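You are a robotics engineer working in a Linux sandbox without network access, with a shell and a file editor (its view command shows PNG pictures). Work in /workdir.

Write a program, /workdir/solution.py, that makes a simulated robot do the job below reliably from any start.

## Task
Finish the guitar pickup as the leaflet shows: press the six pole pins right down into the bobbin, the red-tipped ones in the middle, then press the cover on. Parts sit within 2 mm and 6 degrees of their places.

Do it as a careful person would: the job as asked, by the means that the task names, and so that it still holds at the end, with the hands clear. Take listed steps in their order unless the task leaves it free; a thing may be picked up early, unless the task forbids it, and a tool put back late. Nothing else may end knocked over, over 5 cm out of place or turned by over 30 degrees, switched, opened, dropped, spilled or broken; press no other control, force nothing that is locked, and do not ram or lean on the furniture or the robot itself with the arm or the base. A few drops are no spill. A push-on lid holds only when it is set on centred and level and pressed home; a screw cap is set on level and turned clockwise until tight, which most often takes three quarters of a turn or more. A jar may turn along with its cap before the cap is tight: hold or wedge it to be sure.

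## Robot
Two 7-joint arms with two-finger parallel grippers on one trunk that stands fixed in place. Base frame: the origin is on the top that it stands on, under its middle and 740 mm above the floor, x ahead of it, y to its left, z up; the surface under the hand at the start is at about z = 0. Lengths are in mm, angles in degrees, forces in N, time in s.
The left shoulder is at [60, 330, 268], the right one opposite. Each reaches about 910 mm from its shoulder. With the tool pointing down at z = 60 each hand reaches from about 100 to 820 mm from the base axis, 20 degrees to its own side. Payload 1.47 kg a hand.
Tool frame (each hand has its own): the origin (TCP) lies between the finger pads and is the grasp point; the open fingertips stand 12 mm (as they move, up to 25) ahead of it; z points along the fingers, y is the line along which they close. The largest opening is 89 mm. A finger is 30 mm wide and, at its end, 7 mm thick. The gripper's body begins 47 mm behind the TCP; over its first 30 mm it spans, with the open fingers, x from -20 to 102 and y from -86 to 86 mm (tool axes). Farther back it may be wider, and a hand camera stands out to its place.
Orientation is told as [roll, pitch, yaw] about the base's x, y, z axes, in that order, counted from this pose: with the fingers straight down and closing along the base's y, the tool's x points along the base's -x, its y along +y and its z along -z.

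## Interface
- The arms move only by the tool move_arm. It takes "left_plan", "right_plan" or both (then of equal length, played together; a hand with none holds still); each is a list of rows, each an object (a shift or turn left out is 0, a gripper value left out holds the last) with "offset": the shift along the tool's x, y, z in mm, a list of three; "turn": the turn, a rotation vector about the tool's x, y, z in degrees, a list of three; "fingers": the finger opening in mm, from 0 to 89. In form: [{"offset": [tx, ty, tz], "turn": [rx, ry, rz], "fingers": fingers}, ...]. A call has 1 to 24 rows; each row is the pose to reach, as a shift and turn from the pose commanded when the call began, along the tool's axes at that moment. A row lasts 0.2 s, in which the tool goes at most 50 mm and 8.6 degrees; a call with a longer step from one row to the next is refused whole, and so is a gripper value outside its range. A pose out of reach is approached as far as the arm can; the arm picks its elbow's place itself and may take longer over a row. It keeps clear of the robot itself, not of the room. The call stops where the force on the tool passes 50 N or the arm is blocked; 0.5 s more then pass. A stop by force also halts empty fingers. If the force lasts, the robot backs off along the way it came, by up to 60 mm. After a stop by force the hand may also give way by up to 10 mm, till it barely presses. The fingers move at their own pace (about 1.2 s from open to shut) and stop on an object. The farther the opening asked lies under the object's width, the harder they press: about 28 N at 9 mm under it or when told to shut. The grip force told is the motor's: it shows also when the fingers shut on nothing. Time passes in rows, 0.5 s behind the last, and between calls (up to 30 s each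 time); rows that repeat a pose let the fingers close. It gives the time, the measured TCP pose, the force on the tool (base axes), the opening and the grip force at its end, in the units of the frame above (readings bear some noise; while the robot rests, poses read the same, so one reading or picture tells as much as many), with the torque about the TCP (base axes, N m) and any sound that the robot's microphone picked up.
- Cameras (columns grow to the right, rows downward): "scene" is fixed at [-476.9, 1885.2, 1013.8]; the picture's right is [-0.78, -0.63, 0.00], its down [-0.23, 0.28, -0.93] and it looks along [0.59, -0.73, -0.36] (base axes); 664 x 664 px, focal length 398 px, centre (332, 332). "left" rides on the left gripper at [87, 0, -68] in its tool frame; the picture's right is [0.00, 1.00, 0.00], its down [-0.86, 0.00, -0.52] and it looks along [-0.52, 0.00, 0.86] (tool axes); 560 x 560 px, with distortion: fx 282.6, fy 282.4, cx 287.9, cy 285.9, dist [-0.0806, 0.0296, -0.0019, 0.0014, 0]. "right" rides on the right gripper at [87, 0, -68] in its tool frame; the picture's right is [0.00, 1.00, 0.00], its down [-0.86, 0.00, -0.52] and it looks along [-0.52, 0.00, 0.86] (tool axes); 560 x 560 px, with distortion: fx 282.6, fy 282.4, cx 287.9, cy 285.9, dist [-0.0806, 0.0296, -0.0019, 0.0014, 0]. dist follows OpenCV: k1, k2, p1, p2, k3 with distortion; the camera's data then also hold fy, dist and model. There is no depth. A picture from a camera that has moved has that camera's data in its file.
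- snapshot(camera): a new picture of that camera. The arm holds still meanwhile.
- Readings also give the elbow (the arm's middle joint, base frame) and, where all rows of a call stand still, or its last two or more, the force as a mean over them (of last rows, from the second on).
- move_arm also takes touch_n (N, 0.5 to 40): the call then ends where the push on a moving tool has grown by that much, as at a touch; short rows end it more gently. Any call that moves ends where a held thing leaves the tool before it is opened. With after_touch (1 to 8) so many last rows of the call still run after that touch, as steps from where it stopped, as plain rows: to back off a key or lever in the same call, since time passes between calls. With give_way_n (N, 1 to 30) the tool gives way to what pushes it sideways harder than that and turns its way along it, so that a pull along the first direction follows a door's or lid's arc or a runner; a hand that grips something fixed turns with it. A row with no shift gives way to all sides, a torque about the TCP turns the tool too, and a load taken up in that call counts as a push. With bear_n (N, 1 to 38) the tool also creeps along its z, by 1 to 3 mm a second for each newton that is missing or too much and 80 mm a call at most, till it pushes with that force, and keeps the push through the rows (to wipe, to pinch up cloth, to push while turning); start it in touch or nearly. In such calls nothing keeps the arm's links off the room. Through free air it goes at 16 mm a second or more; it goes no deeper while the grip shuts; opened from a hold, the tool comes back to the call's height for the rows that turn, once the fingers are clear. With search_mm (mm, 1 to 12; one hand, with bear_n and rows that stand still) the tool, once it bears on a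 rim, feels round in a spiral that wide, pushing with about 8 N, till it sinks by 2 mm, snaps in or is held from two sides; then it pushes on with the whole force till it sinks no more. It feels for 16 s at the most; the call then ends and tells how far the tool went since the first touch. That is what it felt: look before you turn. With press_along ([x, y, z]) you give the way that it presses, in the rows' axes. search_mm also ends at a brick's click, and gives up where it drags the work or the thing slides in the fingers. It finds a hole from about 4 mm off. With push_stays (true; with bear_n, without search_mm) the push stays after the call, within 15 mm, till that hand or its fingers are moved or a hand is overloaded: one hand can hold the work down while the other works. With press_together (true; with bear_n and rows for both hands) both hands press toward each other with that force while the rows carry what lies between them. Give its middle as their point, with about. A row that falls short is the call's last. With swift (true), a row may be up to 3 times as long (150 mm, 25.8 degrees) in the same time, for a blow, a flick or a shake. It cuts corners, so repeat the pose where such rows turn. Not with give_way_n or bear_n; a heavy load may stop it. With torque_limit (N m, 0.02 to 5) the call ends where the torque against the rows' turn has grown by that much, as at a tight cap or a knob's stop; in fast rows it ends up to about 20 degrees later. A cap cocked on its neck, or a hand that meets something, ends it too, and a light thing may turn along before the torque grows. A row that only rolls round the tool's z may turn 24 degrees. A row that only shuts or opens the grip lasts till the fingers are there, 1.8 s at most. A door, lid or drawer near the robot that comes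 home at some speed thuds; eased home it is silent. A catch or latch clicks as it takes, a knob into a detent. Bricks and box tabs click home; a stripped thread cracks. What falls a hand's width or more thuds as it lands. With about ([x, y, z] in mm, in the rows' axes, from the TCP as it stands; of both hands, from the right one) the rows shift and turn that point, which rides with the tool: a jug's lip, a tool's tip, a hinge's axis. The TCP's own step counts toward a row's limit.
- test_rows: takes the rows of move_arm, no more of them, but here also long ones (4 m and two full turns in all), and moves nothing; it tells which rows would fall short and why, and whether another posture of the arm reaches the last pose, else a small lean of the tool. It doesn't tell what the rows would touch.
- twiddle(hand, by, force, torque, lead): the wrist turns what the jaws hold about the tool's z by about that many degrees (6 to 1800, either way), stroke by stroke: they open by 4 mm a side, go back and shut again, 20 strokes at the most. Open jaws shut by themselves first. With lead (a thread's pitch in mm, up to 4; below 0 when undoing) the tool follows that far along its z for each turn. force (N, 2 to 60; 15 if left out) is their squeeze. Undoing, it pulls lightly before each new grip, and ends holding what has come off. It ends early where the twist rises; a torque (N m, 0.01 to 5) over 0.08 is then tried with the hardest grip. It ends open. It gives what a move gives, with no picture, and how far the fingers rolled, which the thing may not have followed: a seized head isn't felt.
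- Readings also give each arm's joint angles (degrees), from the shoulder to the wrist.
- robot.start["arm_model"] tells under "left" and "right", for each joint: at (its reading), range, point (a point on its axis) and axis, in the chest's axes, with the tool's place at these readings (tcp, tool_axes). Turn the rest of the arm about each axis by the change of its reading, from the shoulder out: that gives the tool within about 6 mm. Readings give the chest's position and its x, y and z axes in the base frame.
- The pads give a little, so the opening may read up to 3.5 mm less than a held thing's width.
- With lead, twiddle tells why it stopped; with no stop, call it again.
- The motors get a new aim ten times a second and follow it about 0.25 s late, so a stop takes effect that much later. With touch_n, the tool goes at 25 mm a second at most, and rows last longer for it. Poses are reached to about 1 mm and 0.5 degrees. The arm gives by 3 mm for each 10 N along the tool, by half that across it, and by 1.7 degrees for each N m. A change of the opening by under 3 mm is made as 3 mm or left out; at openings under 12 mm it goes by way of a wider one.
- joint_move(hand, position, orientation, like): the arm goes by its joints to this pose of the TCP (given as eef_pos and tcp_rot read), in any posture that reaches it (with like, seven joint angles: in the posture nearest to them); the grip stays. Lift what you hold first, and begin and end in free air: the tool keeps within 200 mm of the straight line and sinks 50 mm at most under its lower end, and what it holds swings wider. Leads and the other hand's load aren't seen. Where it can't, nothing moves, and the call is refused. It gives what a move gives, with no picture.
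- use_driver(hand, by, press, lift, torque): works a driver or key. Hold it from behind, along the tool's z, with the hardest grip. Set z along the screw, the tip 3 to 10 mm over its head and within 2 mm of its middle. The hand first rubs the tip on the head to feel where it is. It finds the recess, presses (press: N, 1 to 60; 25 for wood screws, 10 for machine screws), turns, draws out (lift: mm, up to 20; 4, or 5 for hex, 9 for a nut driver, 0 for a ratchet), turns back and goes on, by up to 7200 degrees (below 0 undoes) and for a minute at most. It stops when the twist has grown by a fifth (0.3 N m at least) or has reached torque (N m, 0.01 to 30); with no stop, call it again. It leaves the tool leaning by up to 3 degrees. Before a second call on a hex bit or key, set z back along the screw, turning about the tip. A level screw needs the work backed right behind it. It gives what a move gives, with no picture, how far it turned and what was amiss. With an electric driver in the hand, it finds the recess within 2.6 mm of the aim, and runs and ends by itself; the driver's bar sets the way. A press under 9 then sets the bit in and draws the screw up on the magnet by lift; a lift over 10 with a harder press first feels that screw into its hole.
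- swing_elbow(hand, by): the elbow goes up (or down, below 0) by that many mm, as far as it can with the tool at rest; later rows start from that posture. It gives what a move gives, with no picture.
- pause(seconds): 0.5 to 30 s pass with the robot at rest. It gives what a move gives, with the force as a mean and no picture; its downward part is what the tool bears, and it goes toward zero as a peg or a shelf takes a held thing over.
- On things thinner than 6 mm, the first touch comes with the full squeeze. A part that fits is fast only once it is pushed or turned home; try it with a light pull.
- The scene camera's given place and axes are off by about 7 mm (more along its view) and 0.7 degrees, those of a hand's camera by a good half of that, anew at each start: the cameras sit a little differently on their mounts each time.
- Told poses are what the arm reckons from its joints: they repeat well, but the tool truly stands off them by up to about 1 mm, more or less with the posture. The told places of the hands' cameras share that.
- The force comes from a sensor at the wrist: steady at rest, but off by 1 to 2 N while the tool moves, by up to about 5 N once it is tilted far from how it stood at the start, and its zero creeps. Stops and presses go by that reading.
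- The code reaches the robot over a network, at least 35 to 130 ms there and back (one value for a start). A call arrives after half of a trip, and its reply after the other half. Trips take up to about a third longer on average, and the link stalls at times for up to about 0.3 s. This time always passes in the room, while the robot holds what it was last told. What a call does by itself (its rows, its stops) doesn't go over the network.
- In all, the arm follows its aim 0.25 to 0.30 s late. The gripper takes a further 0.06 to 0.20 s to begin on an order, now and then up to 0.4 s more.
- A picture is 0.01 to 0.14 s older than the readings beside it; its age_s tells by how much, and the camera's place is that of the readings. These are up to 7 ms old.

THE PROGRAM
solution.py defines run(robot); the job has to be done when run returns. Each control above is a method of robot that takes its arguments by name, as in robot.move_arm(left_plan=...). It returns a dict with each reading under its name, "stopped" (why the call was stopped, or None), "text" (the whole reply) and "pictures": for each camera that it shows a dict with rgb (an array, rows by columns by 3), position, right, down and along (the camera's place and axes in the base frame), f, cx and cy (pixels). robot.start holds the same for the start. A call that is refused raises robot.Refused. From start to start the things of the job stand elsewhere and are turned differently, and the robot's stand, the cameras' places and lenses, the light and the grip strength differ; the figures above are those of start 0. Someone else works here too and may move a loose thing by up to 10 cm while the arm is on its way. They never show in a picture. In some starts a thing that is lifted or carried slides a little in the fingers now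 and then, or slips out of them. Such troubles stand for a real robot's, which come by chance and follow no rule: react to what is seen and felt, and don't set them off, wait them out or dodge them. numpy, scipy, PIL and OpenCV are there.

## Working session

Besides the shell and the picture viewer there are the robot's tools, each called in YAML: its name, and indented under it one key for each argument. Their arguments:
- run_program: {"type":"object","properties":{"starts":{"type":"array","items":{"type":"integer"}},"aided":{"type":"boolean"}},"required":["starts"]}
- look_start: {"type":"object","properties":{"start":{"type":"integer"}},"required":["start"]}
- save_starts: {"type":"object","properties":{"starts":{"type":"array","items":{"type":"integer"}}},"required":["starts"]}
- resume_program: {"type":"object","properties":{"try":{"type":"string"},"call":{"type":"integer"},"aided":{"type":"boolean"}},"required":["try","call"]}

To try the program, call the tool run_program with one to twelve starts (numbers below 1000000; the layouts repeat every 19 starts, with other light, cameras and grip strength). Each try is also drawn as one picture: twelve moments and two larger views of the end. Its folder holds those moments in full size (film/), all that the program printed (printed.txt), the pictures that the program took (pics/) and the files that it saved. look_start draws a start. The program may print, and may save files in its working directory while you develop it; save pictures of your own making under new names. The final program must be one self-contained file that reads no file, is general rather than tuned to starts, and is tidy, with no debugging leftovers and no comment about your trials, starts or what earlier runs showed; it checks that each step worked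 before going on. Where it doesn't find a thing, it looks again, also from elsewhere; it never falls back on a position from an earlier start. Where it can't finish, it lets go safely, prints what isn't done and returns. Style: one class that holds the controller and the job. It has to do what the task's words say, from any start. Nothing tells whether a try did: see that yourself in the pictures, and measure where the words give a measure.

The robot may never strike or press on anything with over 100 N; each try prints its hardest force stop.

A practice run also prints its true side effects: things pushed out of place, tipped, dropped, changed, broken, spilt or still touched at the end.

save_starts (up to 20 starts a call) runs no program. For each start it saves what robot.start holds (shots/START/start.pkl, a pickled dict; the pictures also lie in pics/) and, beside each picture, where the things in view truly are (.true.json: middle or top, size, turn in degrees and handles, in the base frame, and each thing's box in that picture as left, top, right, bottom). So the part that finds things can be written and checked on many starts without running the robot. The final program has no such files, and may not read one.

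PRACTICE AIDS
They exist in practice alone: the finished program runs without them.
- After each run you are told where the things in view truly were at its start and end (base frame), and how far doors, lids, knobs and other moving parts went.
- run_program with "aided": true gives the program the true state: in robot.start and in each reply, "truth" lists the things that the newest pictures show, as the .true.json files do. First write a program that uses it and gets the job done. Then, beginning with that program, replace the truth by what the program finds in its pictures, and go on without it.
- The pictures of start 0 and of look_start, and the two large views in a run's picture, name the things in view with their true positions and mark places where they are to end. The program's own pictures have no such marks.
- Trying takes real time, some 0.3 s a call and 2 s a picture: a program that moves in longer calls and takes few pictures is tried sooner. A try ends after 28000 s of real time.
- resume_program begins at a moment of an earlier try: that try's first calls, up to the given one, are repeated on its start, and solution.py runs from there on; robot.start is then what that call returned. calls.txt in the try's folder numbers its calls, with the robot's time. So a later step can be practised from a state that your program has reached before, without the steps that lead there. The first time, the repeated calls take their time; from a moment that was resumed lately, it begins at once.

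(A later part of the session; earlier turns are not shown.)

View /workdir/pics/out.png

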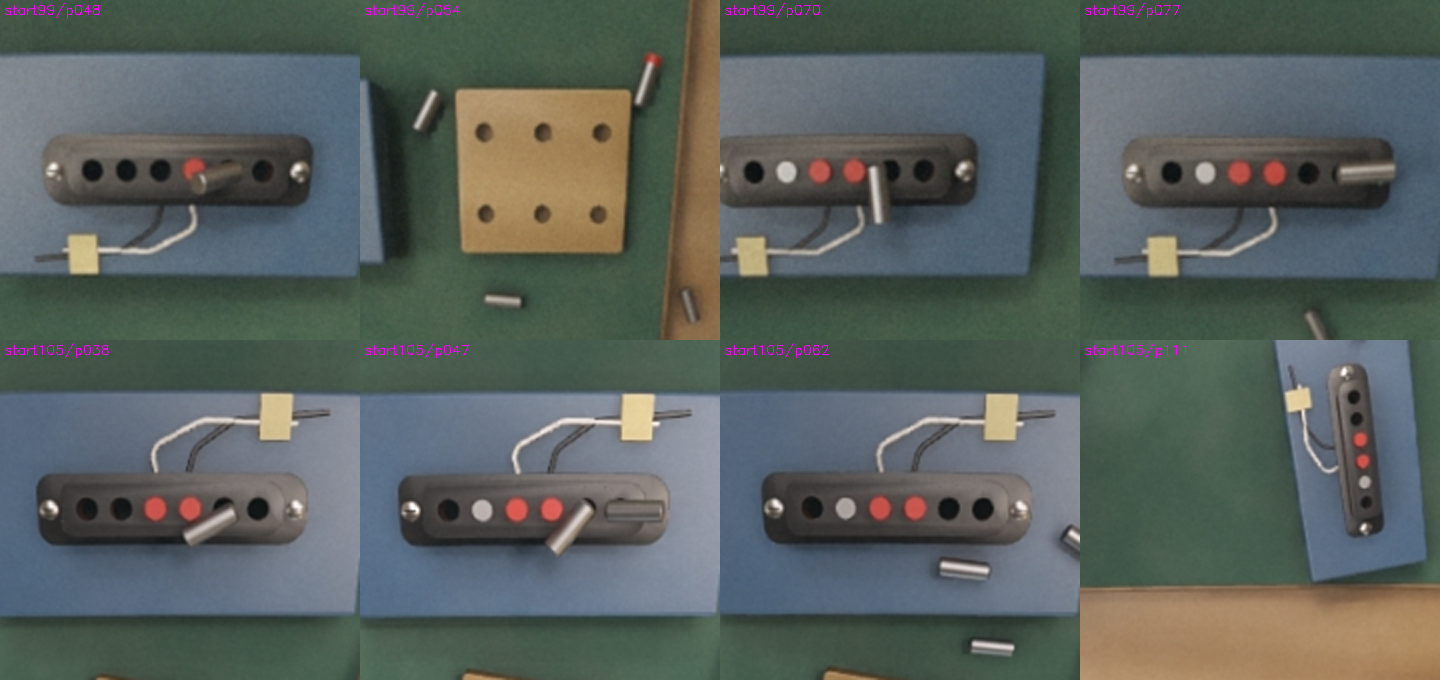

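```bash
cd /workdir; wc -l src/*; cat src/a_head.py src/b_geo.py src/c_see.py
```

```text
   61 src/a_head.py
   30 src/b_geo.py
  107 src/c_see.py
  203 src/d_find.py
  221 src/e_arm.py
  177 src/f_look.py
  134 src/g_grasp.py
  262 src/h_job.py
   61 src/z_debug.py
 1256 total
"""Finish a guitar pickup: press six pole pins into the bobbin, then press the cover on.

Lengths are in mm, angles in degrees and forces in N, all in the robot's base frame.
A step that doesn't work raises RuntimeError; the job then looks at the scene anew.
"""
from contextlib import suppress
from itertools import chain, product
from types import SimpleNamespace as Thing

import cv2
import numpy as np
from scipy.optimize import least_squares
from scipy.spatial.transform import Rotation

UP = np.array([0.0, 0.0, 1.0])
DOWN = np.diag([-1.0, 1.0, -1.0])           # tool axes with the fingers straight down
FEET = {"left": (60, 330), "right": (60, -330), "mast": (0, 0)}
FINGER_ROW = 310                            # the fingers hide the picture from this row on
SAFE = 110.0                                # height of the fingertips on the way between places
LEAN = 68.0                                 # tilt of the hand that takes a lying pin by its end
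LEAN_YAW = 80.0                             # where it leans to: left, over the bare table
PARK = {"left": ([300, 540, 300], 60), "right": ([300, -540, 300], -60)}
TIP = 24.3                                  # fingertips ahead of the TCP, jaws nearly shut

BOARD = np.array([380.0, 170.0, 10.0])      # length, width and height of the parts
BLOCK = np.array([130.0, 70.0, 22.0])
BOBBIN = np.array([84.0, 22.0, 15.0])
HOLDER = np.array([70.0, 64.0, 8.0])
COVER = np.array([72.0, 20.0, 14.0])
COVER_HOME = 48.5                           # height of its top when it is pressed on
PIN_WIDTH = 6.0
PIN_LENGTH = {"plain": 17.0, "red": 19.0}
BEVELS = (0.88, 0.33)                       # of a pin's lower and upper end
HOLDER_DEPTH = 5.0                          # of the holes that the pins stand in
HOLES = 10.4 * (np.arange(6) - 2.5)         # along the bobbin and the cover
ORDER = [(2, "red"), (3, "red"), (1, "plain"), (4, "plain"), (0, "plain"), (5, "plain")]
GREEN = np.array([-0.27, -0.06])            # tints (red over green, blue over both) in white light
STEEL = np.array([0.03, -0.06])


class PickupJob:
    """Controller of both arms and the job itself."""

    def __init__(self, robot):
        self.robot, self.now = robot, robot.start
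        self.model = robot.start["arm_model"]
        self.chest = np.array(robot.start["chest position"])
        self.mounts = {hand: np.zeros(6) for hand in PARK}
        self.first_views = {hand: (self.develop(hand, robot.start["pictures"][hand]), *self.pose(hand)) for hand in PARK}
        self.casts = {hand: np.zeros(2, np.float32) for hand in PARK}
        self.calibrated, self.parked = set(), set()
        self.board = self.holder = self.block = self.cover = self.leaflet = None
        self.shapes = {}
        self.loose, self.litter = [], []        # pins seen round the one to take, and on the bare table
        self.tried = []                         # places where a pin couldn't be had
        self.shoved = np.zeros(3)               # how far the block has been slid
        self.held = self.last_place = None      # the part in hand; where it was last put
        self.filled = [False] * len(HOLES)
        self.to_do, self.cover_home = list(ORDER), False
        self.setbacks, self.chance = 0, np.random.default_rng(0)

    # ------------------------------------------------------------------ geometry

    @staticmethod
    def turn(vector):
        return cv2.Rodrigues(np.radians(np.asarray(vector, float)))[0]

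    @staticmethod
    def angles(rot):
        return Rotation.from_matrix(rot).as_rotvec(degrees=True)

    @staticmethod
    def heading(vector):
        return np.degrees(np.arctan2(vector[1], vector[0]))

    def attitude(self, yaw, tilt=0.0):
        """Tool axes; a positive tilt raises the camera's side of the hand."""
        return self.turn(UP * yaw) @ DOWN @ self.turn([0, tilt, 0])

    def box(self, place, top, yaw, size, **more):
        """An upright box, given by the middle of its top face."""
        return Thing(top=np.array([place[0], place[1], top]), yaw=yaw, axes=self.turn(UP * yaw),
                     size=np.array(size, float), **more)

    @staticmethod
    def outside(box, points, flat=False):
        """Distance of points from a box (flat: from its outline), below zero inside it."""
        beyond = np.abs((points - box.top) @ box.axes + UP * box.size[2] / 2) - box.size / 2
        beyond = beyond[..., :2] if flat else beyond
        return np.linalg.norm(np.maximum(beyond, 0), axis=-1) + np.minimum(beyond.max(-1), 0)

    # ------------------------------------------------------------------ pictures

    def develop(self, hand, picture):
        """A picture as log brightness and two tints, with its camera's data."""
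        red, green, blue = np.log(picture["rgb"].astype(np.float32) + 4).transpose(2, 0, 1)
        left, _, right = np.linalg.svd(np.array([picture[k] for k in ("right", "down", "along")]).T)
        return Thing(hand=hand, position=np.array(picture["position"]), axes=left @ right,
                     image=np.dstack([(red + green + blue) / 3, red - green, blue - (red + green) / 2]),
                     focal=np.array([picture["f"], picture["fy"]]), dist=picture["dist"],
                     centre=np.array([picture["cx"], picture["cy"]]))

    def camera(self, view):
        """Place and axes of a view's camera, corrected for how it sits on its mount."""
        mount = self.mounts[view.hand]
        return view.position + view.axes @ mount[:3], view.axes @ self.turn(mount[3:])

    def eye(self, hand):
        """Where a hand's camera sits, in the tool frame."""
        view, position, rot = self.first_views[hand]
        return (self.camera(view)[0] - position) @ rot

    def project(self, view, points):
        position, axes = self.camera(view)
        ray = (points - position) @ axes
        x, y = np.moveaxis(np.clip(ray[..., :2] / np.maximum(ray[..., 2:], 1), -1.5, 1.5), -1, 0)
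        k1, k2, p1, p2 = view.dist[:4]
        r2 = x * x + y * y
        gain = 1 + k1 * r2 + k2 * r2 * r2 + 2 * p1 * y + 2 * p2 * x
        return np.stack([x * gain + p2 * r2, y * gain + p1 * r2], -1) * view.focal + view.centre

    def sample(self, view, points):
        """Brightness, redness, blueness and visibility at a 2-D array of points in space."""
        pixels = self.project(view, points).astype(np.float32)
        values = cv2.remap(view.image, pixels, None, cv2.INTER_LINEAR, borderMode=cv2.BORDER_REPLICATE)
        seen = ((pixels > 1) & (pixels < [view.image.shape[1] - 2, FINGER_ROW])).all(-1)
        cast = self.casts[view.hand]
        return Thing(light=values[..., 0], red=values[..., 1] - cast[0], blue=values[..., 2] - cast[1],
                     seen=seen, points=points)

    def plan(self, view, centre, axes, size, step):
        """The picture redrawn to scale on the plane through centre along the first two axes."""
        u, v = np.meshgrid(*(np.arange(-round(s / 2 / step), round(s / 2 / step) + 1) * step for s in size))
        return self.sample(view, centre + u[..., None] * axes[:, 0] + v[..., None] * axes[:, 1])

    @staticmethod
    def morph(mask, operation, pixels):
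        disc = cv2.getStructuringElement(cv2.MORPH_ELLIPSE, (pixels, pixels))
        return cv2.morphologyEx(mask.astype(np.uint8), operation, disc).astype(bool)

    @staticmethod
    def patches(mask, least):
        """The connected parts of a mask with at least so many pixels, the largest first."""
        _, labels, stats, _ = cv2.connectedComponentsWithStats(mask.astype(np.uint8), connectivity=4)
        areas = stats[1:, cv2.CC_STAT_AREA]
        return [labels == i + 1 for i in np.argsort(-areas) if areas[i] >= least]

    def enclose(self, points, height):
        """The smallest box round some level points, with its first axis along the longer side."""
        place, (length, width), yaw = cv2.minAreaRect(points[:, :2].astype(np.float32))
        if length < width:
            length, width, yaw = width, length, yaw + 90
        return self.box(place, points[0, 2], yaw, [length, width, height])

    def fit_edges(self, view, box, tint, inset=0.25):
        """Move a box until its top edges lie where tint(sample) falls most steeply; None if they don't."""
        for reach in (7.0, 2.5):
            half = box.size[:2] / 2 - inset
            spots, normals = [], []
            for axis, sign in product((0, 1), (-1, 1)):
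                normal, side = sign * np.eye(3)[axis], np.eye(3)[1 - axis]
                for along in np.linspace(-0.8, 0.8, 14) * half[1 - axis]:
                    spots.append(box.axes @ (normal * half[axis] + side * along))
                    normals.append(box.axes @ normal)
            spots, normals = np.array(spots), np.array(normals)
            steps = np.arange(-reach - 3, reach + 3.1, 0.25)
            strip = self.sample(view, box.top + spots[:, None] + normals[:, None] * steps[:, None])
            fall = -np.gradient(cv2.GaussianBlur(tint(strip), (13, 1), 2), axis=1)
            peak = np.where(np.abs(steps) <= reach, fall, -np.inf).argmax(1)
            weight = np.maximum(fall, 0) * (np.abs(steps - steps[peak, None]) <= 2)
            good = strip.seen.all(1) & (weight.sum(1) > 0.06)
            if good.reshape(4, -1).sum(1).min() < 4:
                return None
            found = (weight @ steps)[good] / weight[good].sum(1)
            model = np.c_[normals[:, :2], np.radians(np.cross(spots, normals)[:, 2]), (spots * normals).sum(1) / 50][good]
            fit = least_squares(lambda x: model @ x - found, np.zeros(4), loss="cauchy", f_scale=reach / 8)
            box = self.box(box.top[:2] + fit.x[:2], box.top[2], box.yaw + fit.x[2], box.size)
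        box.scale = 1 + fit.x[3] / 50
        return box if np.median(np.abs(fit.fun)) < 0.8 else None

    def find_holes(self, view, top, axes, reach):
        """The best row of six dark holes near top on a plane: its score and the holes' places."""
        step = 0.25
        sheet = self.plan(view, top, axes, (64 + 2 * reach, 12 + 2 * reach), step)
        light = np.exp(sheet.light)
        u, v = np.meshgrid(np.arange(-124, 125) * step, np.arange(-20, 21) * step)
        row = np.clip(np.hypot(np.abs(u[..., None] - HOLES).min(-1), v) - 2.8, 0, 1).astype(np.float32)
        _, score, _, corner = cv2.minMaxLoc(cv2.matchTemplate(light, row, cv2.TM_CCOEFF_NORMED))
        single = cv2.matchTemplate(light, row[:, :41], cv2.TM_CCOEFF_NORMED)
        holes = []
        for along in HOLES:
            left, above = (max(0, round(c) - 8) for c in (corner[0] + (along - HOLES[0]) / step, corner[1]))
            window = single[above:above + 17, left:left + 17]
            weight = np.maximum(window - window.max() + 0.05, 0)
            places = sheet.points[above + 20:, left + 20:][:window.shape[0], :window.shape[1]]
            holes.append(np.tensordot(weight, places, 2) / weight.sum())
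        return score * sheet.seen.all(), np.array(holes)
```

```bash
cd /workdir; cat src/d_find.py src/e_arm.py
```

```text
    # ------------------------------------------------------------------ finding things

    @staticmethod
    def steeliness(sheet):
        """A tint that is the same on the green mat and on wood, but higher on steel and red."""
        return 0.56 * sheet.red + 0.83 * sheet.blue

    def creaminess(self, sheet):
        return sheet.light + 3 * self.steeliness(sheet)

    @staticmethod
    def stand_out(values, allowed, blur, pixels):
        """How far each allowed pixel rises over surroundings that are so many pixels wide."""
        values = cv2.GaussianBlur(values, (0, 0), blur)
        disc = cv2.getStructuringElement(cv2.MORPH_ELLIPSE, (pixels, pixels))
        floor = cv2.dilate(cv2.erode(np.where(allowed, values, np.float32(9)), disc), disc)
        return np.where(allowed, values - floor, 0)

    def table_plan(self, view, height, step):
        """What a view shows of the level plane at that height."""
        position, _ = self.camera(view)
        span = min(2.0 * (position[2] - height), 800)
        return self.plan(view, np.array([*position[:2], height]), np.eye(3), (span, span), step)

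    def in_sight(self, view, sheet):
        """Where a plan shows the table or what lies on it, not the robot's feet or the leaflet."""
        free = sheet.seen.copy()
        for foot in FEET.values():
            free &= np.linalg.norm(sheet.points[..., :2] - foot, axis=-1) > 110
        if self.leaflet:
            eye, ends = ((p - self.leaflet.top) @ self.leaflet.axes for p in (self.camera(view)[0], sheet.points))
            share = (eye[2] - 8) / np.maximum(eye[2] - ends[..., 2], 1e-6)
            free &= (share > 1) | (np.abs(eye[0] + (ends[..., 0] - eye[0]) * share) > self.leaflet.size[0] / 2)
        return free

    def find_board(self, view):
        sheet = self.table_plan(view, BOARD[2], 1.0)
        green = self.morph(sheet.seen & (sheet.red < -0.13) & (sheet.blue < 0.07), cv2.MORPH_OPEN, 9)
        parts = self.patches(green, 1500)
        if not parts:
            return None
        green = np.any(parts, axis=0)
        self.casts[view.hand] += 0.7 * (np.median([sheet.red[green], sheet.blue[green]], axis=1) - GREEN)
        rough = self.enclose(sheet.points[green], BOARD[2])
        if np.abs(rough.size - BOARD).max() > 25:
            return None
        rough = self.box(rough.top, BOARD[2], rough.yaw % 180, BOARD)
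        return self.fit_edges(view, rough, lambda strip: -strip.red, inset=2.0)

    def find_block(self, view):
        """The blue block under the bobbin, to a few mm."""
        sheet = self.table_plan(view, BOARD[2] + BLOCK[2], 1.0)
        blue = cv2.GaussianBlur(self.steeliness(sheet), (0, 0), 1.2) > -0.1
        blue &= (sheet.red < 0.08) & self.in_sight(view, sheet)
        parts = self.patches(self.morph(blue, cv2.MORPH_OPEN, 15), 3000)
        found = [self.enclose(sheet.points[part], BLOCK[2]) for part in parts]
        found = [box for box in found if (np.abs(box.size - BLOCK - [6, 6, 0]) < 16).all()]
        if not found:
            return None
        best = min(found, key=lambda box: self.outside(self.board, box.top, flat=True))
        return self.box(best.top, best.top[2], best.yaw, BLOCK)

    def find_leaflet(self, view):
        """The leaflet as a slab that leans back from its foot, with its third axis out of its face."""
        sheet = self.table_plan(view, 0.0, 2.0)
        pale = sheet.seen & (self.steeliness(sheet) > -0.1) & (sheet.red < 0.12)
        pale &= (self.outside(self.block, sheet.points, flat=True) > 15) & (sheet.points[..., 0] > self.board.top[0])
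        parts = self.patches(self.morph(self.morph(pale, cv2.MORPH_CLOSE, 3), cv2.MORPH_OPEN, 13), 1000)
        if not parts:
            return None
        part = pale & self.morph(parts[0], cv2.MORPH_DILATE, 13)
        hull = cv2.convexHull(sheet.points[part][:, :2].astype(np.float32), clockwise=False)
        corners = cv2.approxPolyDP(hull, 5, True)[:, 0].astype(float)
        sides = np.roll(corners, -1, axis=0) - corners
        foot = sides[:, 1].argmin()
        axes = self.turn(UP * self.heading(sides[foot])) @ self.turn([59, 0, 0])
        middle = np.array([*corners[foot] + sides[foot] / 2, 0]) + 160 * axes[:, 1]
        return Thing(top=middle, axes=axes, size=np.array([np.linalg.norm(sides[foot]) + 30, 340, 150]))

    def find_cover(self, view):
        """The outline of the cream cover, to a few mm."""
        sheet = self.table_plan(view, BOARD[2] + COVER[2] / 2, 1.0)
        rise = self.stand_out(self.creaminess(sheet), self.in_sight(view, sheet), 0.8, 33)
        off_colour = cv2.GaussianBlur(np.hypot(sheet.red - 0.04, 0.6 * (sheet.blue + 0.17)), (0, 0), 1)
        for level in (0.6, 0.45, 0.35, 0.25):
            cream = self.morph((rise > level) & (off_colour < 0.125), cv2.MORPH_OPEN, 3)
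            for part in self.patches(cream, 450):
                box = self.enclose(sheet.points[part], COVER[2])
                if 65 < box.size[0] < 90 and 10 < box.size[1] < 36:
                    return box
        return None

    def lift_to(self, view, points, height):
        """Slide points along their lines of sight to another height."""
        eye = self.camera(view)[0]
        return eye + (points - eye) * (eye[2] - height) / (eye[2] - points[..., 2:])

    def covered_by(self, view, sheet, box, margin):
        """Where a plan shows a box, grown by a margin."""
        corners = box.top + (np.array(list(product((-0.5, 0.5), (-0.5, 0.5), (-1, 0))))
                             * (box.size + [2 * margin, 2 * margin, 0])) @ box.axes.T
        origin, step = sheet.points[0, 0], sheet.points[0, 1, 0] - sheet.points[0, 0, 0]
        pixels = (self.lift_to(view, corners, origin[2]) - origin)[:, :2] / step
        hull = cv2.convexHull(pixels.round().astype(np.int32))
        return cv2.fillConvexPoly(np.zeros(sheet.seen.shape, np.uint8), hull, 1) > 0

    def find_pins(self, view):
        """All loose pins that a view shows, as boxes with their kind and how they lie."""
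        step = 0.5
        sheet = self.table_plan(view, BOARD[2] + PIN_WIDTH / 2, step)
        free = self.in_sight(view, sheet)
        for box in filter(None, (self.bobbin(), self.cover)):
            free &= ~self.covered_by(view, sheet, box, 1.5)
        places = [(self.steeliness(sheet), free & ~self.covered_by(view, sheet, self.block, 1.0), 2.8)]
        if self.outside(self.block, self.camera(view)[0], flat=True) < 0:
            places.append((-sheet.blue, free & self.covered_by(view, sheet, self.block, -1.0), 4.6))
        pins = []
        for tint, allowed, least_width in places:
            rise = self.stand_out(tint, allowed, 0.7 / step, 25)
            for part in self.patches(self.morph(rise > 0.075, cv2.MORPH_OPEN, 5), 50):
                core = self.morph(part, cv2.MORPH_DILATE, 5) & (rise > 0.55 * np.percentile(rise[part], 70))
                pins.append(self.read_pin(view, sheet, self.patches(core, 1)[0], least_width))
        return list(filter(None, pins))

    def read_pin(self, view, sheet, part, least_width):
        """The pin that a patch of a plan shows, or None where it isn't one."""
        points, tints = sheet.points[part], np.c_[sheet.red[part], sheet.blue[part]]
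        capped = tints @ [1, 0.45] > 0.19
        kind = "red" if capped.sum() > 14 else "plain"
        middle = points.mean(0)
        along, across = np.linalg.svd(points - middle, full_matrices=False)[2][:2]
        ends = np.percentile((points - middle) @ along, [1, 99])
        length, width = np.ptp(ends) + 0.5, np.std((points - middle) @ across) * 12 ** 0.5
        if not least_width < width < 9 or length > 27:
            return None
        if length < 12:
            shade = np.median(sheet.light[self.morph(part, cv2.MORPH_DILATE, 25)]) - np.median(sheet.light[part])
            empty_hole = kind == "plain" and shade > 0.27
            return None if empty_hole else self.standing_pin(view, middle, kind)
        if capped.all() or np.abs(np.median(tints[~capped], axis=0) - STEEL).max() > 0.19:
            return None
        if kind == "red" and (points[capped].mean(0) - middle) @ along < 0:
            along, ends = -along, -ends
        middle = self.come_to_rest(view, middle + along * ends.mean(), PIN_WIDTH / 2)
        return self.box(middle, middle[2] + PIN_WIDTH / 2, self.heading(along),
                        [PIN_LENGTH[kind], PIN_WIDTH, PIN_WIDTH], kind=kind, standing=False, pointed=kind == "red")

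    def standing_pin(self, view, spot, kind):
        """The pin whose top a round spot is: in the holder, or on its end right under the camera."""
        top = self.lift_to(view, spot, self.holder.top[2] - HOLDER_DEPTH + PIN_LENGTH[kind])
        if np.linalg.norm(self.holder_holes()[:, :2] - top[:2], axis=1).min() > 4:
            top = self.come_to_rest(view, spot, PIN_LENGTH[kind])
            if np.linalg.norm((self.camera(view)[0] - top)[:2]) > 30 or self.floor(top) > self.holder.top[2]:
                return None
        return self.box(top, top[2], self.holder.yaw, [PIN_WIDTH, PIN_WIDTH, PIN_LENGTH[kind]],
                        kind=kind, standing=True)

    def bluntness(self, view, end, outward):
        """Above zero if a close view shows a pin's blunt upper end, below if its tapered lower end."""
        step, arc = 0.1, np.radians(np.linspace(-60, 60, 25))
        sheet = self.plan(view, end + UP * 2, np.c_[np.cross(UP, outward), UP], (14, 15), step)
        edges = np.abs(np.gradient(cv2.GaussianBlur(np.exp(sheet.light / 2), (0, 0), 2, sigmaY=1), axis=0))

        def strength(radius, rise):
            kernel = np.zeros((45, 61), np.float32)
            rows, columns = (np.array([rise + radius * np.cos(arc), 3 + radius * np.sin(arc)]) / step).round()
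            kernel[rows.astype(int), columns.astype(int)] = 1
            return cv2.matchTemplate(edges, kernel, cv2.TM_CCORR)

        tapered, blunt = (np.minimum(strength(3 - bevel, 0), strength(3, 1.1 * bevel)).max() for bevel in BEVELS)
        return np.log(blunt / tapered)

    def hole_light(self, view, index):
        """How much brighter than the bobbin one of its holes is."""
        sheet = self.plan(view, self.hole(index) + UP * 2, self.block.axes, (6, 14), 0.5)
        light = np.exp(sheet.light + np.maximum(sheet.red, 0) / 2)
        return np.log(light[10:19, 2:11].mean() / np.median(np.r_[light[:3], light[-3:]]))

    def come_to_rest(self, view, point, height):
        """The lowest place on a line of sight that lies so high over what is under it."""
        for level in [0.0] + [box.top[2] for box in self.stands()]:
            place = self.lift_to(view, point, level + height)
            if self.floor(place) <= level:
                return place
        return place

    def holder_holes(self):
        return self.holder.top + np.array(list(product((-24, 0, 24), (-16, 16), [0]))) @ self.holder.axes.T

    def bobbin(self):
        return self.box(self.block.top, self.block.top[2] + BOBBIN[2], self.block.yaw, BOBBIN)

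    def hole(self, index):
        return self.bobbin().top + HOLES[index] * self.block.axes[:, 0]

    def stands(self):
        """The things that others may rest on."""
        return [self.board, self.holder, self.block, self.bobbin()]

    def floor(self, place):
        """The height of what a thing at this place rests on."""
        return max((box.top[2] for box in self.stands() if self.outside(box, place, flat=True) < 1), default=0.0)

    # ------------------------------------------------------------------ the arms' reach and room

    def linkage(self, hand, joints):
        """Tool place, tool axes, joint axes and joint places for these joint angles."""
        model = self.model[hand]
        rot, shift, axes, points = np.eye(3), self.chest, [], []
        for axis, point, by in zip(np.array(model["axis"]), np.array(model["point"]), joints - model["at"]):
            axes.append(rot @ axis)
            points.append(rot @ point + shift)
            step = self.turn(axis * by)
            shift, rot = shift + rot @ (point - step @ point), rot @ step
        return rot @ model["tcp"] + shift, rot @ np.array(model["tool_axes"]).T, np.array(axes), np.array(points)

    def strain(self, hand, joints):
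        """How awkward a posture is, the slope of that, and its least room to a joint limit."""
        low, high = np.array(self.model[hand]["range"]).T
        excess = np.maximum(0, joints - high + 22) - np.maximum(0, low + 22 - joints)
        weight = np.array([0, 0, 1 / 60, 0, 1 / 200, 0, 0]) ** 2
        return (excess @ excess / 64 + weight @ joints ** 2, excess / 64 + weight * joints,
                min((joints - low).min(), (high - joints).min()))

    def solve(self, hand, position, rot, joints):
        """Inverse kinematics that spends the spare joint on keeping off the limits."""
        for count in range(50):
            reached, axes_now, axes, points = self.linkage(hand, joints)
            miss = np.r_[(position - reached) / 300, np.radians(self.angles(rot @ axes_now.T))]
            jacobian = np.vstack([np.cross(axes, reached - points).T / 300, axes.T])
            step = np.degrees(jacobian.T @ np.linalg.solve(jacobian @ jacobian.T + 1e-4 * np.eye(6), miss))
            if count < 40:
                spare = np.linalg.svd(jacobian)[2][-1]
                near, far = (self.strain(hand, q)[1] @ spare for q in (joints, joints + spare))
                step -= 0.7 * spare * np.clip(near / max(far - near, 3e-4), -8, 8)
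            joints = joints + step * min(1, 20 / max(np.abs(step).max(), 1e-9))
            if np.abs(step).max() < 0.1:
                break
        strain, _, room = self.strain(hand, joints)
        return strain if room > 4 and np.linalg.norm(miss) < 0.004 else np.inf, joints

    def posture(self, hand, position, rot):
        """The strain (infinite if out of reach) and joint angles of an easy posture for a pose."""
        side = 1 if hand == "left" else -1
        bearing = -side * self.heading(position - 247 * rot[:, 2] - self.chest - self.model[hand]["point"][0])
        roll = (bearing + side * (self.heading(rot[:, 1]) - 90)) % 360 - 180
        best = (np.inf, None)
        for swing in (0, -50, 50):
            start = np.array([bearing - swing, 0, swing, 130, 0, 50, roll])
            best = min(best, self.solve(hand, position, rot, start), key=lambda found: found[0])
            if best[0] < 2:
                break
        return best

    def trouble(self, hand, position, rot):
        """The strain of coming down to a pose from above."""
        return max(self.posture(hand, place, rot)[0] for place in (position, self.raised(position, rot)))

    @staticmethod
    def fingertip(opening):
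        """How far the fingertips stand ahead of the TCP; they swing back as the jaws open."""
        return TIP - 63 + np.sqrt(63 ** 2 - max(opening / 2 - 7.5, 0) ** 2)

    def hand_shape(self, opening):
        """Points on the surface of the hand, in the tool frame."""
        key = round(opening)
        if key not in self.shapes:
            tip, pad = self.fingertip(key), key / 2
            fingers = [((-15, pad, tip - 32), (15, pad + 7.2, tip), 3),
                       ((-8.5, pad + 7.2, tip - 32), (8.5, pad + 13.5, tip - 7.5), 4),
                       ((-15, pad, -47), (15, pad + 28, tip - 32), 10)]
            body = [((-20, 0, -77), (102, 86, -47), 20), ((-35, 0, -110), (115, 45, -77), 25),
                    ((-50, 0, -290), (50, 50, -110), 40)]
            half = []
            for low, high, step in fingers + body:
                grid = np.array(list(product(*(np.linspace(a, b, int((b - a) / step) + 2) for a, b in zip(low, high)))))
                half.append(grid[((grid == low) | (grid == high)).any(1)])
            self.shapes[key] = np.vstack([np.vstack(half), np.vstack(half) * [1, -1, 1]])
        return self.shapes[key]

    def room(self, position, rot, opening, boxes):
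        """The least distance between the hand and some boxes."""
        points = position + self.hand_shape(opening) @ rot.T
        return min((self.outside(box, points).min() for box in boxes if box), default=np.inf)

    def hindrances(self):
        """The tall things that the hands keep away from: the leaflet and the robot's own columns."""
        return [self.leaflet, *(self.box(foot, 400, 0, [150, 150, 400]) for name, foot in FEET.items() if name != "mast"),
                self.box(FEET["mast"], 400, 0, [90, 90, 400])]

    def obstacles(self, floor):
        """All that rises over a floor; beside the holder, every hole of it counts as taken."""
        rack = [self.box(hole, hole[2] - HOLDER_DEPTH + PIN_LENGTH["red"], self.holder.yaw, [6.5, 6.5, 14])
                for hole in self.holder_holes() if floor < hole[2] - 1]
        boxes = [*self.stands(), *rack, *self.loose, self.cover, *self.hindrances()]
        return [box for box in boxes if box and box.top[2] > floor + 1]

    # ------------------------------------------------------------------ moving

    def pose(self, hand):
        rot = Rotation.from_euler("xyz", self.now[hand + "_tcp_rot"], degrees=True).as_matrix()
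        return np.array(self.now[hand + "_eef_pos"]), rot @ DOWN

    def opening(self, hand):
        return self.now[hand + "_opening"]

    def check_hold(self):
        if self.held and abs(self.opening(self.held.hand) - self.held.width) > 3:
            name, self.held = self.held.name, None
            raise RuntimeError(f"the {name} left the fingers")

    def send(self, hand, rows, **options):
        """Run some rows; whether they were stopped early."""
        self.now = self.robot.move_arm(**{hand + "_plan": rows}, **options)
        if self.held and "held thing left" in (self.now["stopped"] or ""):
            self.now = self.robot.pause(seconds=0.6)
        self.check_hold()
        return bool(self.now["stopped"])

    def go(self, hand, position, rot=None, step=35.0, **options):
        """Move the tool along a straight line; whether it was stopped on the way."""
        while True:
            here, axes = self.pose(hand)
            shift = (position - here) @ axes
            twist = np.zeros(3) if rot is None else self.angles(axes.T @ rot)
            count = int(max(np.linalg.norm(shift) / step, np.linalg.norm(twist) / 7)) + 1
            rows = [{"offset": (shift * (i + 1) / count).tolist(), "turn": (twist * (i + 1) / count).tolist()}
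                    for i in range(min(count, 23))]
            stopped = self.send(hand, rows + rows[-1:], **options)
            if stopped or count <= 23:
                return stopped
            if np.linalg.norm(self.pose(hand)[0] - here) < step and np.linalg.norm(twist) < 7:
                raise RuntimeError("the arm doesn't get there")

    def grip(self, hand, opening):
        if abs(self.opening(hand) - opening) > 1.2:
            self.send(hand, [{"fingers": float(opening)}])

    def bear(self, hand, force, rows, **options):
        """Push straight down with a force, giving way to the sides."""
        down = (-UP @ self.pose(hand)[1]).tolist()
        self.send(hand, [{}] * rows, bear_n=force, press_along=down, **(options or {"give_way_n": 1}))

    def lowest(self, position, rot):
        return (position + self.hand_shape(14) @ rot.T)[:, 2].min()

    def raised(self, position, rot, height=SAFE):
        return position + UP * max(0.0, height - self.lowest(position, rot))

    def lift(self, hand):
        here, rot = self.pose(hand)
        if self.lowest(here, rot) < SAFE - 5:
            self.go(hand, self.raised(here, rot), step=20)

    def swing(self, hand, position, rot, joints):
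        self.now = self.robot.joint_move(
            hand=hand, position=np.asarray(position, float).tolist(), like=joints.tolist(),
            orientation=Rotation.from_matrix(rot @ DOWN).as_euler("xyz", degrees=True).tolist())
        self.check_hold()
        if np.linalg.norm(self.pose(hand)[0] - position) > 6:
            raise RuntimeError("the arm was stopped on its way")

    def way_is_free(self, hand, start, end):
        """Whether the hand stays high, near the straight line and off the leaflet between two postures."""
        shares = np.linspace(0, 1, 10 + int(np.abs(end - start).max() / 8))
        poses = [self.linkage(hand, start + (end - start) * share)[:2] for share in shares]
        first, last = poses[0][0], poses[-1][0]
        line, least = np.linspace(first, last, 30), min(80, self.lowest(*poses[-1]) - 2)
        return all(self.lowest(place, rot) > least and place[2] > min(first[2], last[2]) - 45
                   and np.linalg.norm(line - place, axis=1).min() < 180
                   and self.room(place, rot, 30, [self.leaflet]) > 8 for place, rot in poses[1:-1])

    def routes(self, hand, position, rot):
        """Lists of poses that lead to a pose: straight, then over stops ever higher and nearer the arm's foot."""
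        yield [(position, rot)]
        foot = np.array(FEET[hand])
        for reach, height in ((460, 190), (370, 300), (310, 380)):
            stops = []
            for place, axes in (self.pose(hand), (position, rot)):
                out = place[:2] - foot
                stops.append((np.r_[foot + out * min(1, reach / np.linalg.norm(out)), max(place[2], height)],
                              self.attitude(self.heading(axes[:, 1]) - 90)))
            for chosen in (stops[:1], stops[1:], stops):
                yield [*chosen, (position, rot)]

    def cross(self, hand, position, rot):
        """Go by the joints to a pose in free air, along the first route that is free; whether there was one."""
        self.lift(hand)
        for route in self.routes(hand, position, rot):
            strains, postures = zip(*(self.posture(hand, *pose) for pose in route))
            legs = zip((np.array(self.now[hand + "_joint angles"]), *postures), postures)
            if max(strains) < np.inf and all(self.way_is_free(hand, *leg) for leg in legs):
                with suppress(self.robot.Refused):
                    for pose, joints in zip(route, postures):
                        self.swing(hand, *pose, joints)
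                    return True
        return False

    def reach(self, hand, position, rot):
        """Park the other arm and go to a pose in free air; whether there was a way."""
        for other in set(PARK) - self.parked - {hand}:
            if not self.cross(other, np.array(PARK[other][0], float), self.attitude(PARK[other][1])):
                raise RuntimeError(f"the {other} arm can't be parked")
            self.parked.add(other)
        self.parked.discard(hand)
        return self.cross(hand, position, rot)

    def come_above(self, hand, position, rot):
        if not self.reach(hand, self.raised(position, rot), rot):
            raise RuntimeError("the arm finds no way to where it is needed")

    def descend(self, hand, position, rot, gap):
        """Come down to a pose that is gap under where the hand stops, feeling for surprises."""
        hover = position + UP * gap
        self.go(hand, self.raised(hover, rot, 78), rot)
        if self.go(hand, hover, rot, step=5, touch_n=6):
            raise RuntimeError("something is in the way of the hand")

    def feel(self, hand, position, force=2.0):
        """Creep to a place; how far over it the hand touched something (None if it didn't)."""
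        if self.go(hand, position, step=1.2, touch_n=force):
            return self.pose(hand)[0][2] - position[2]
        return None
```

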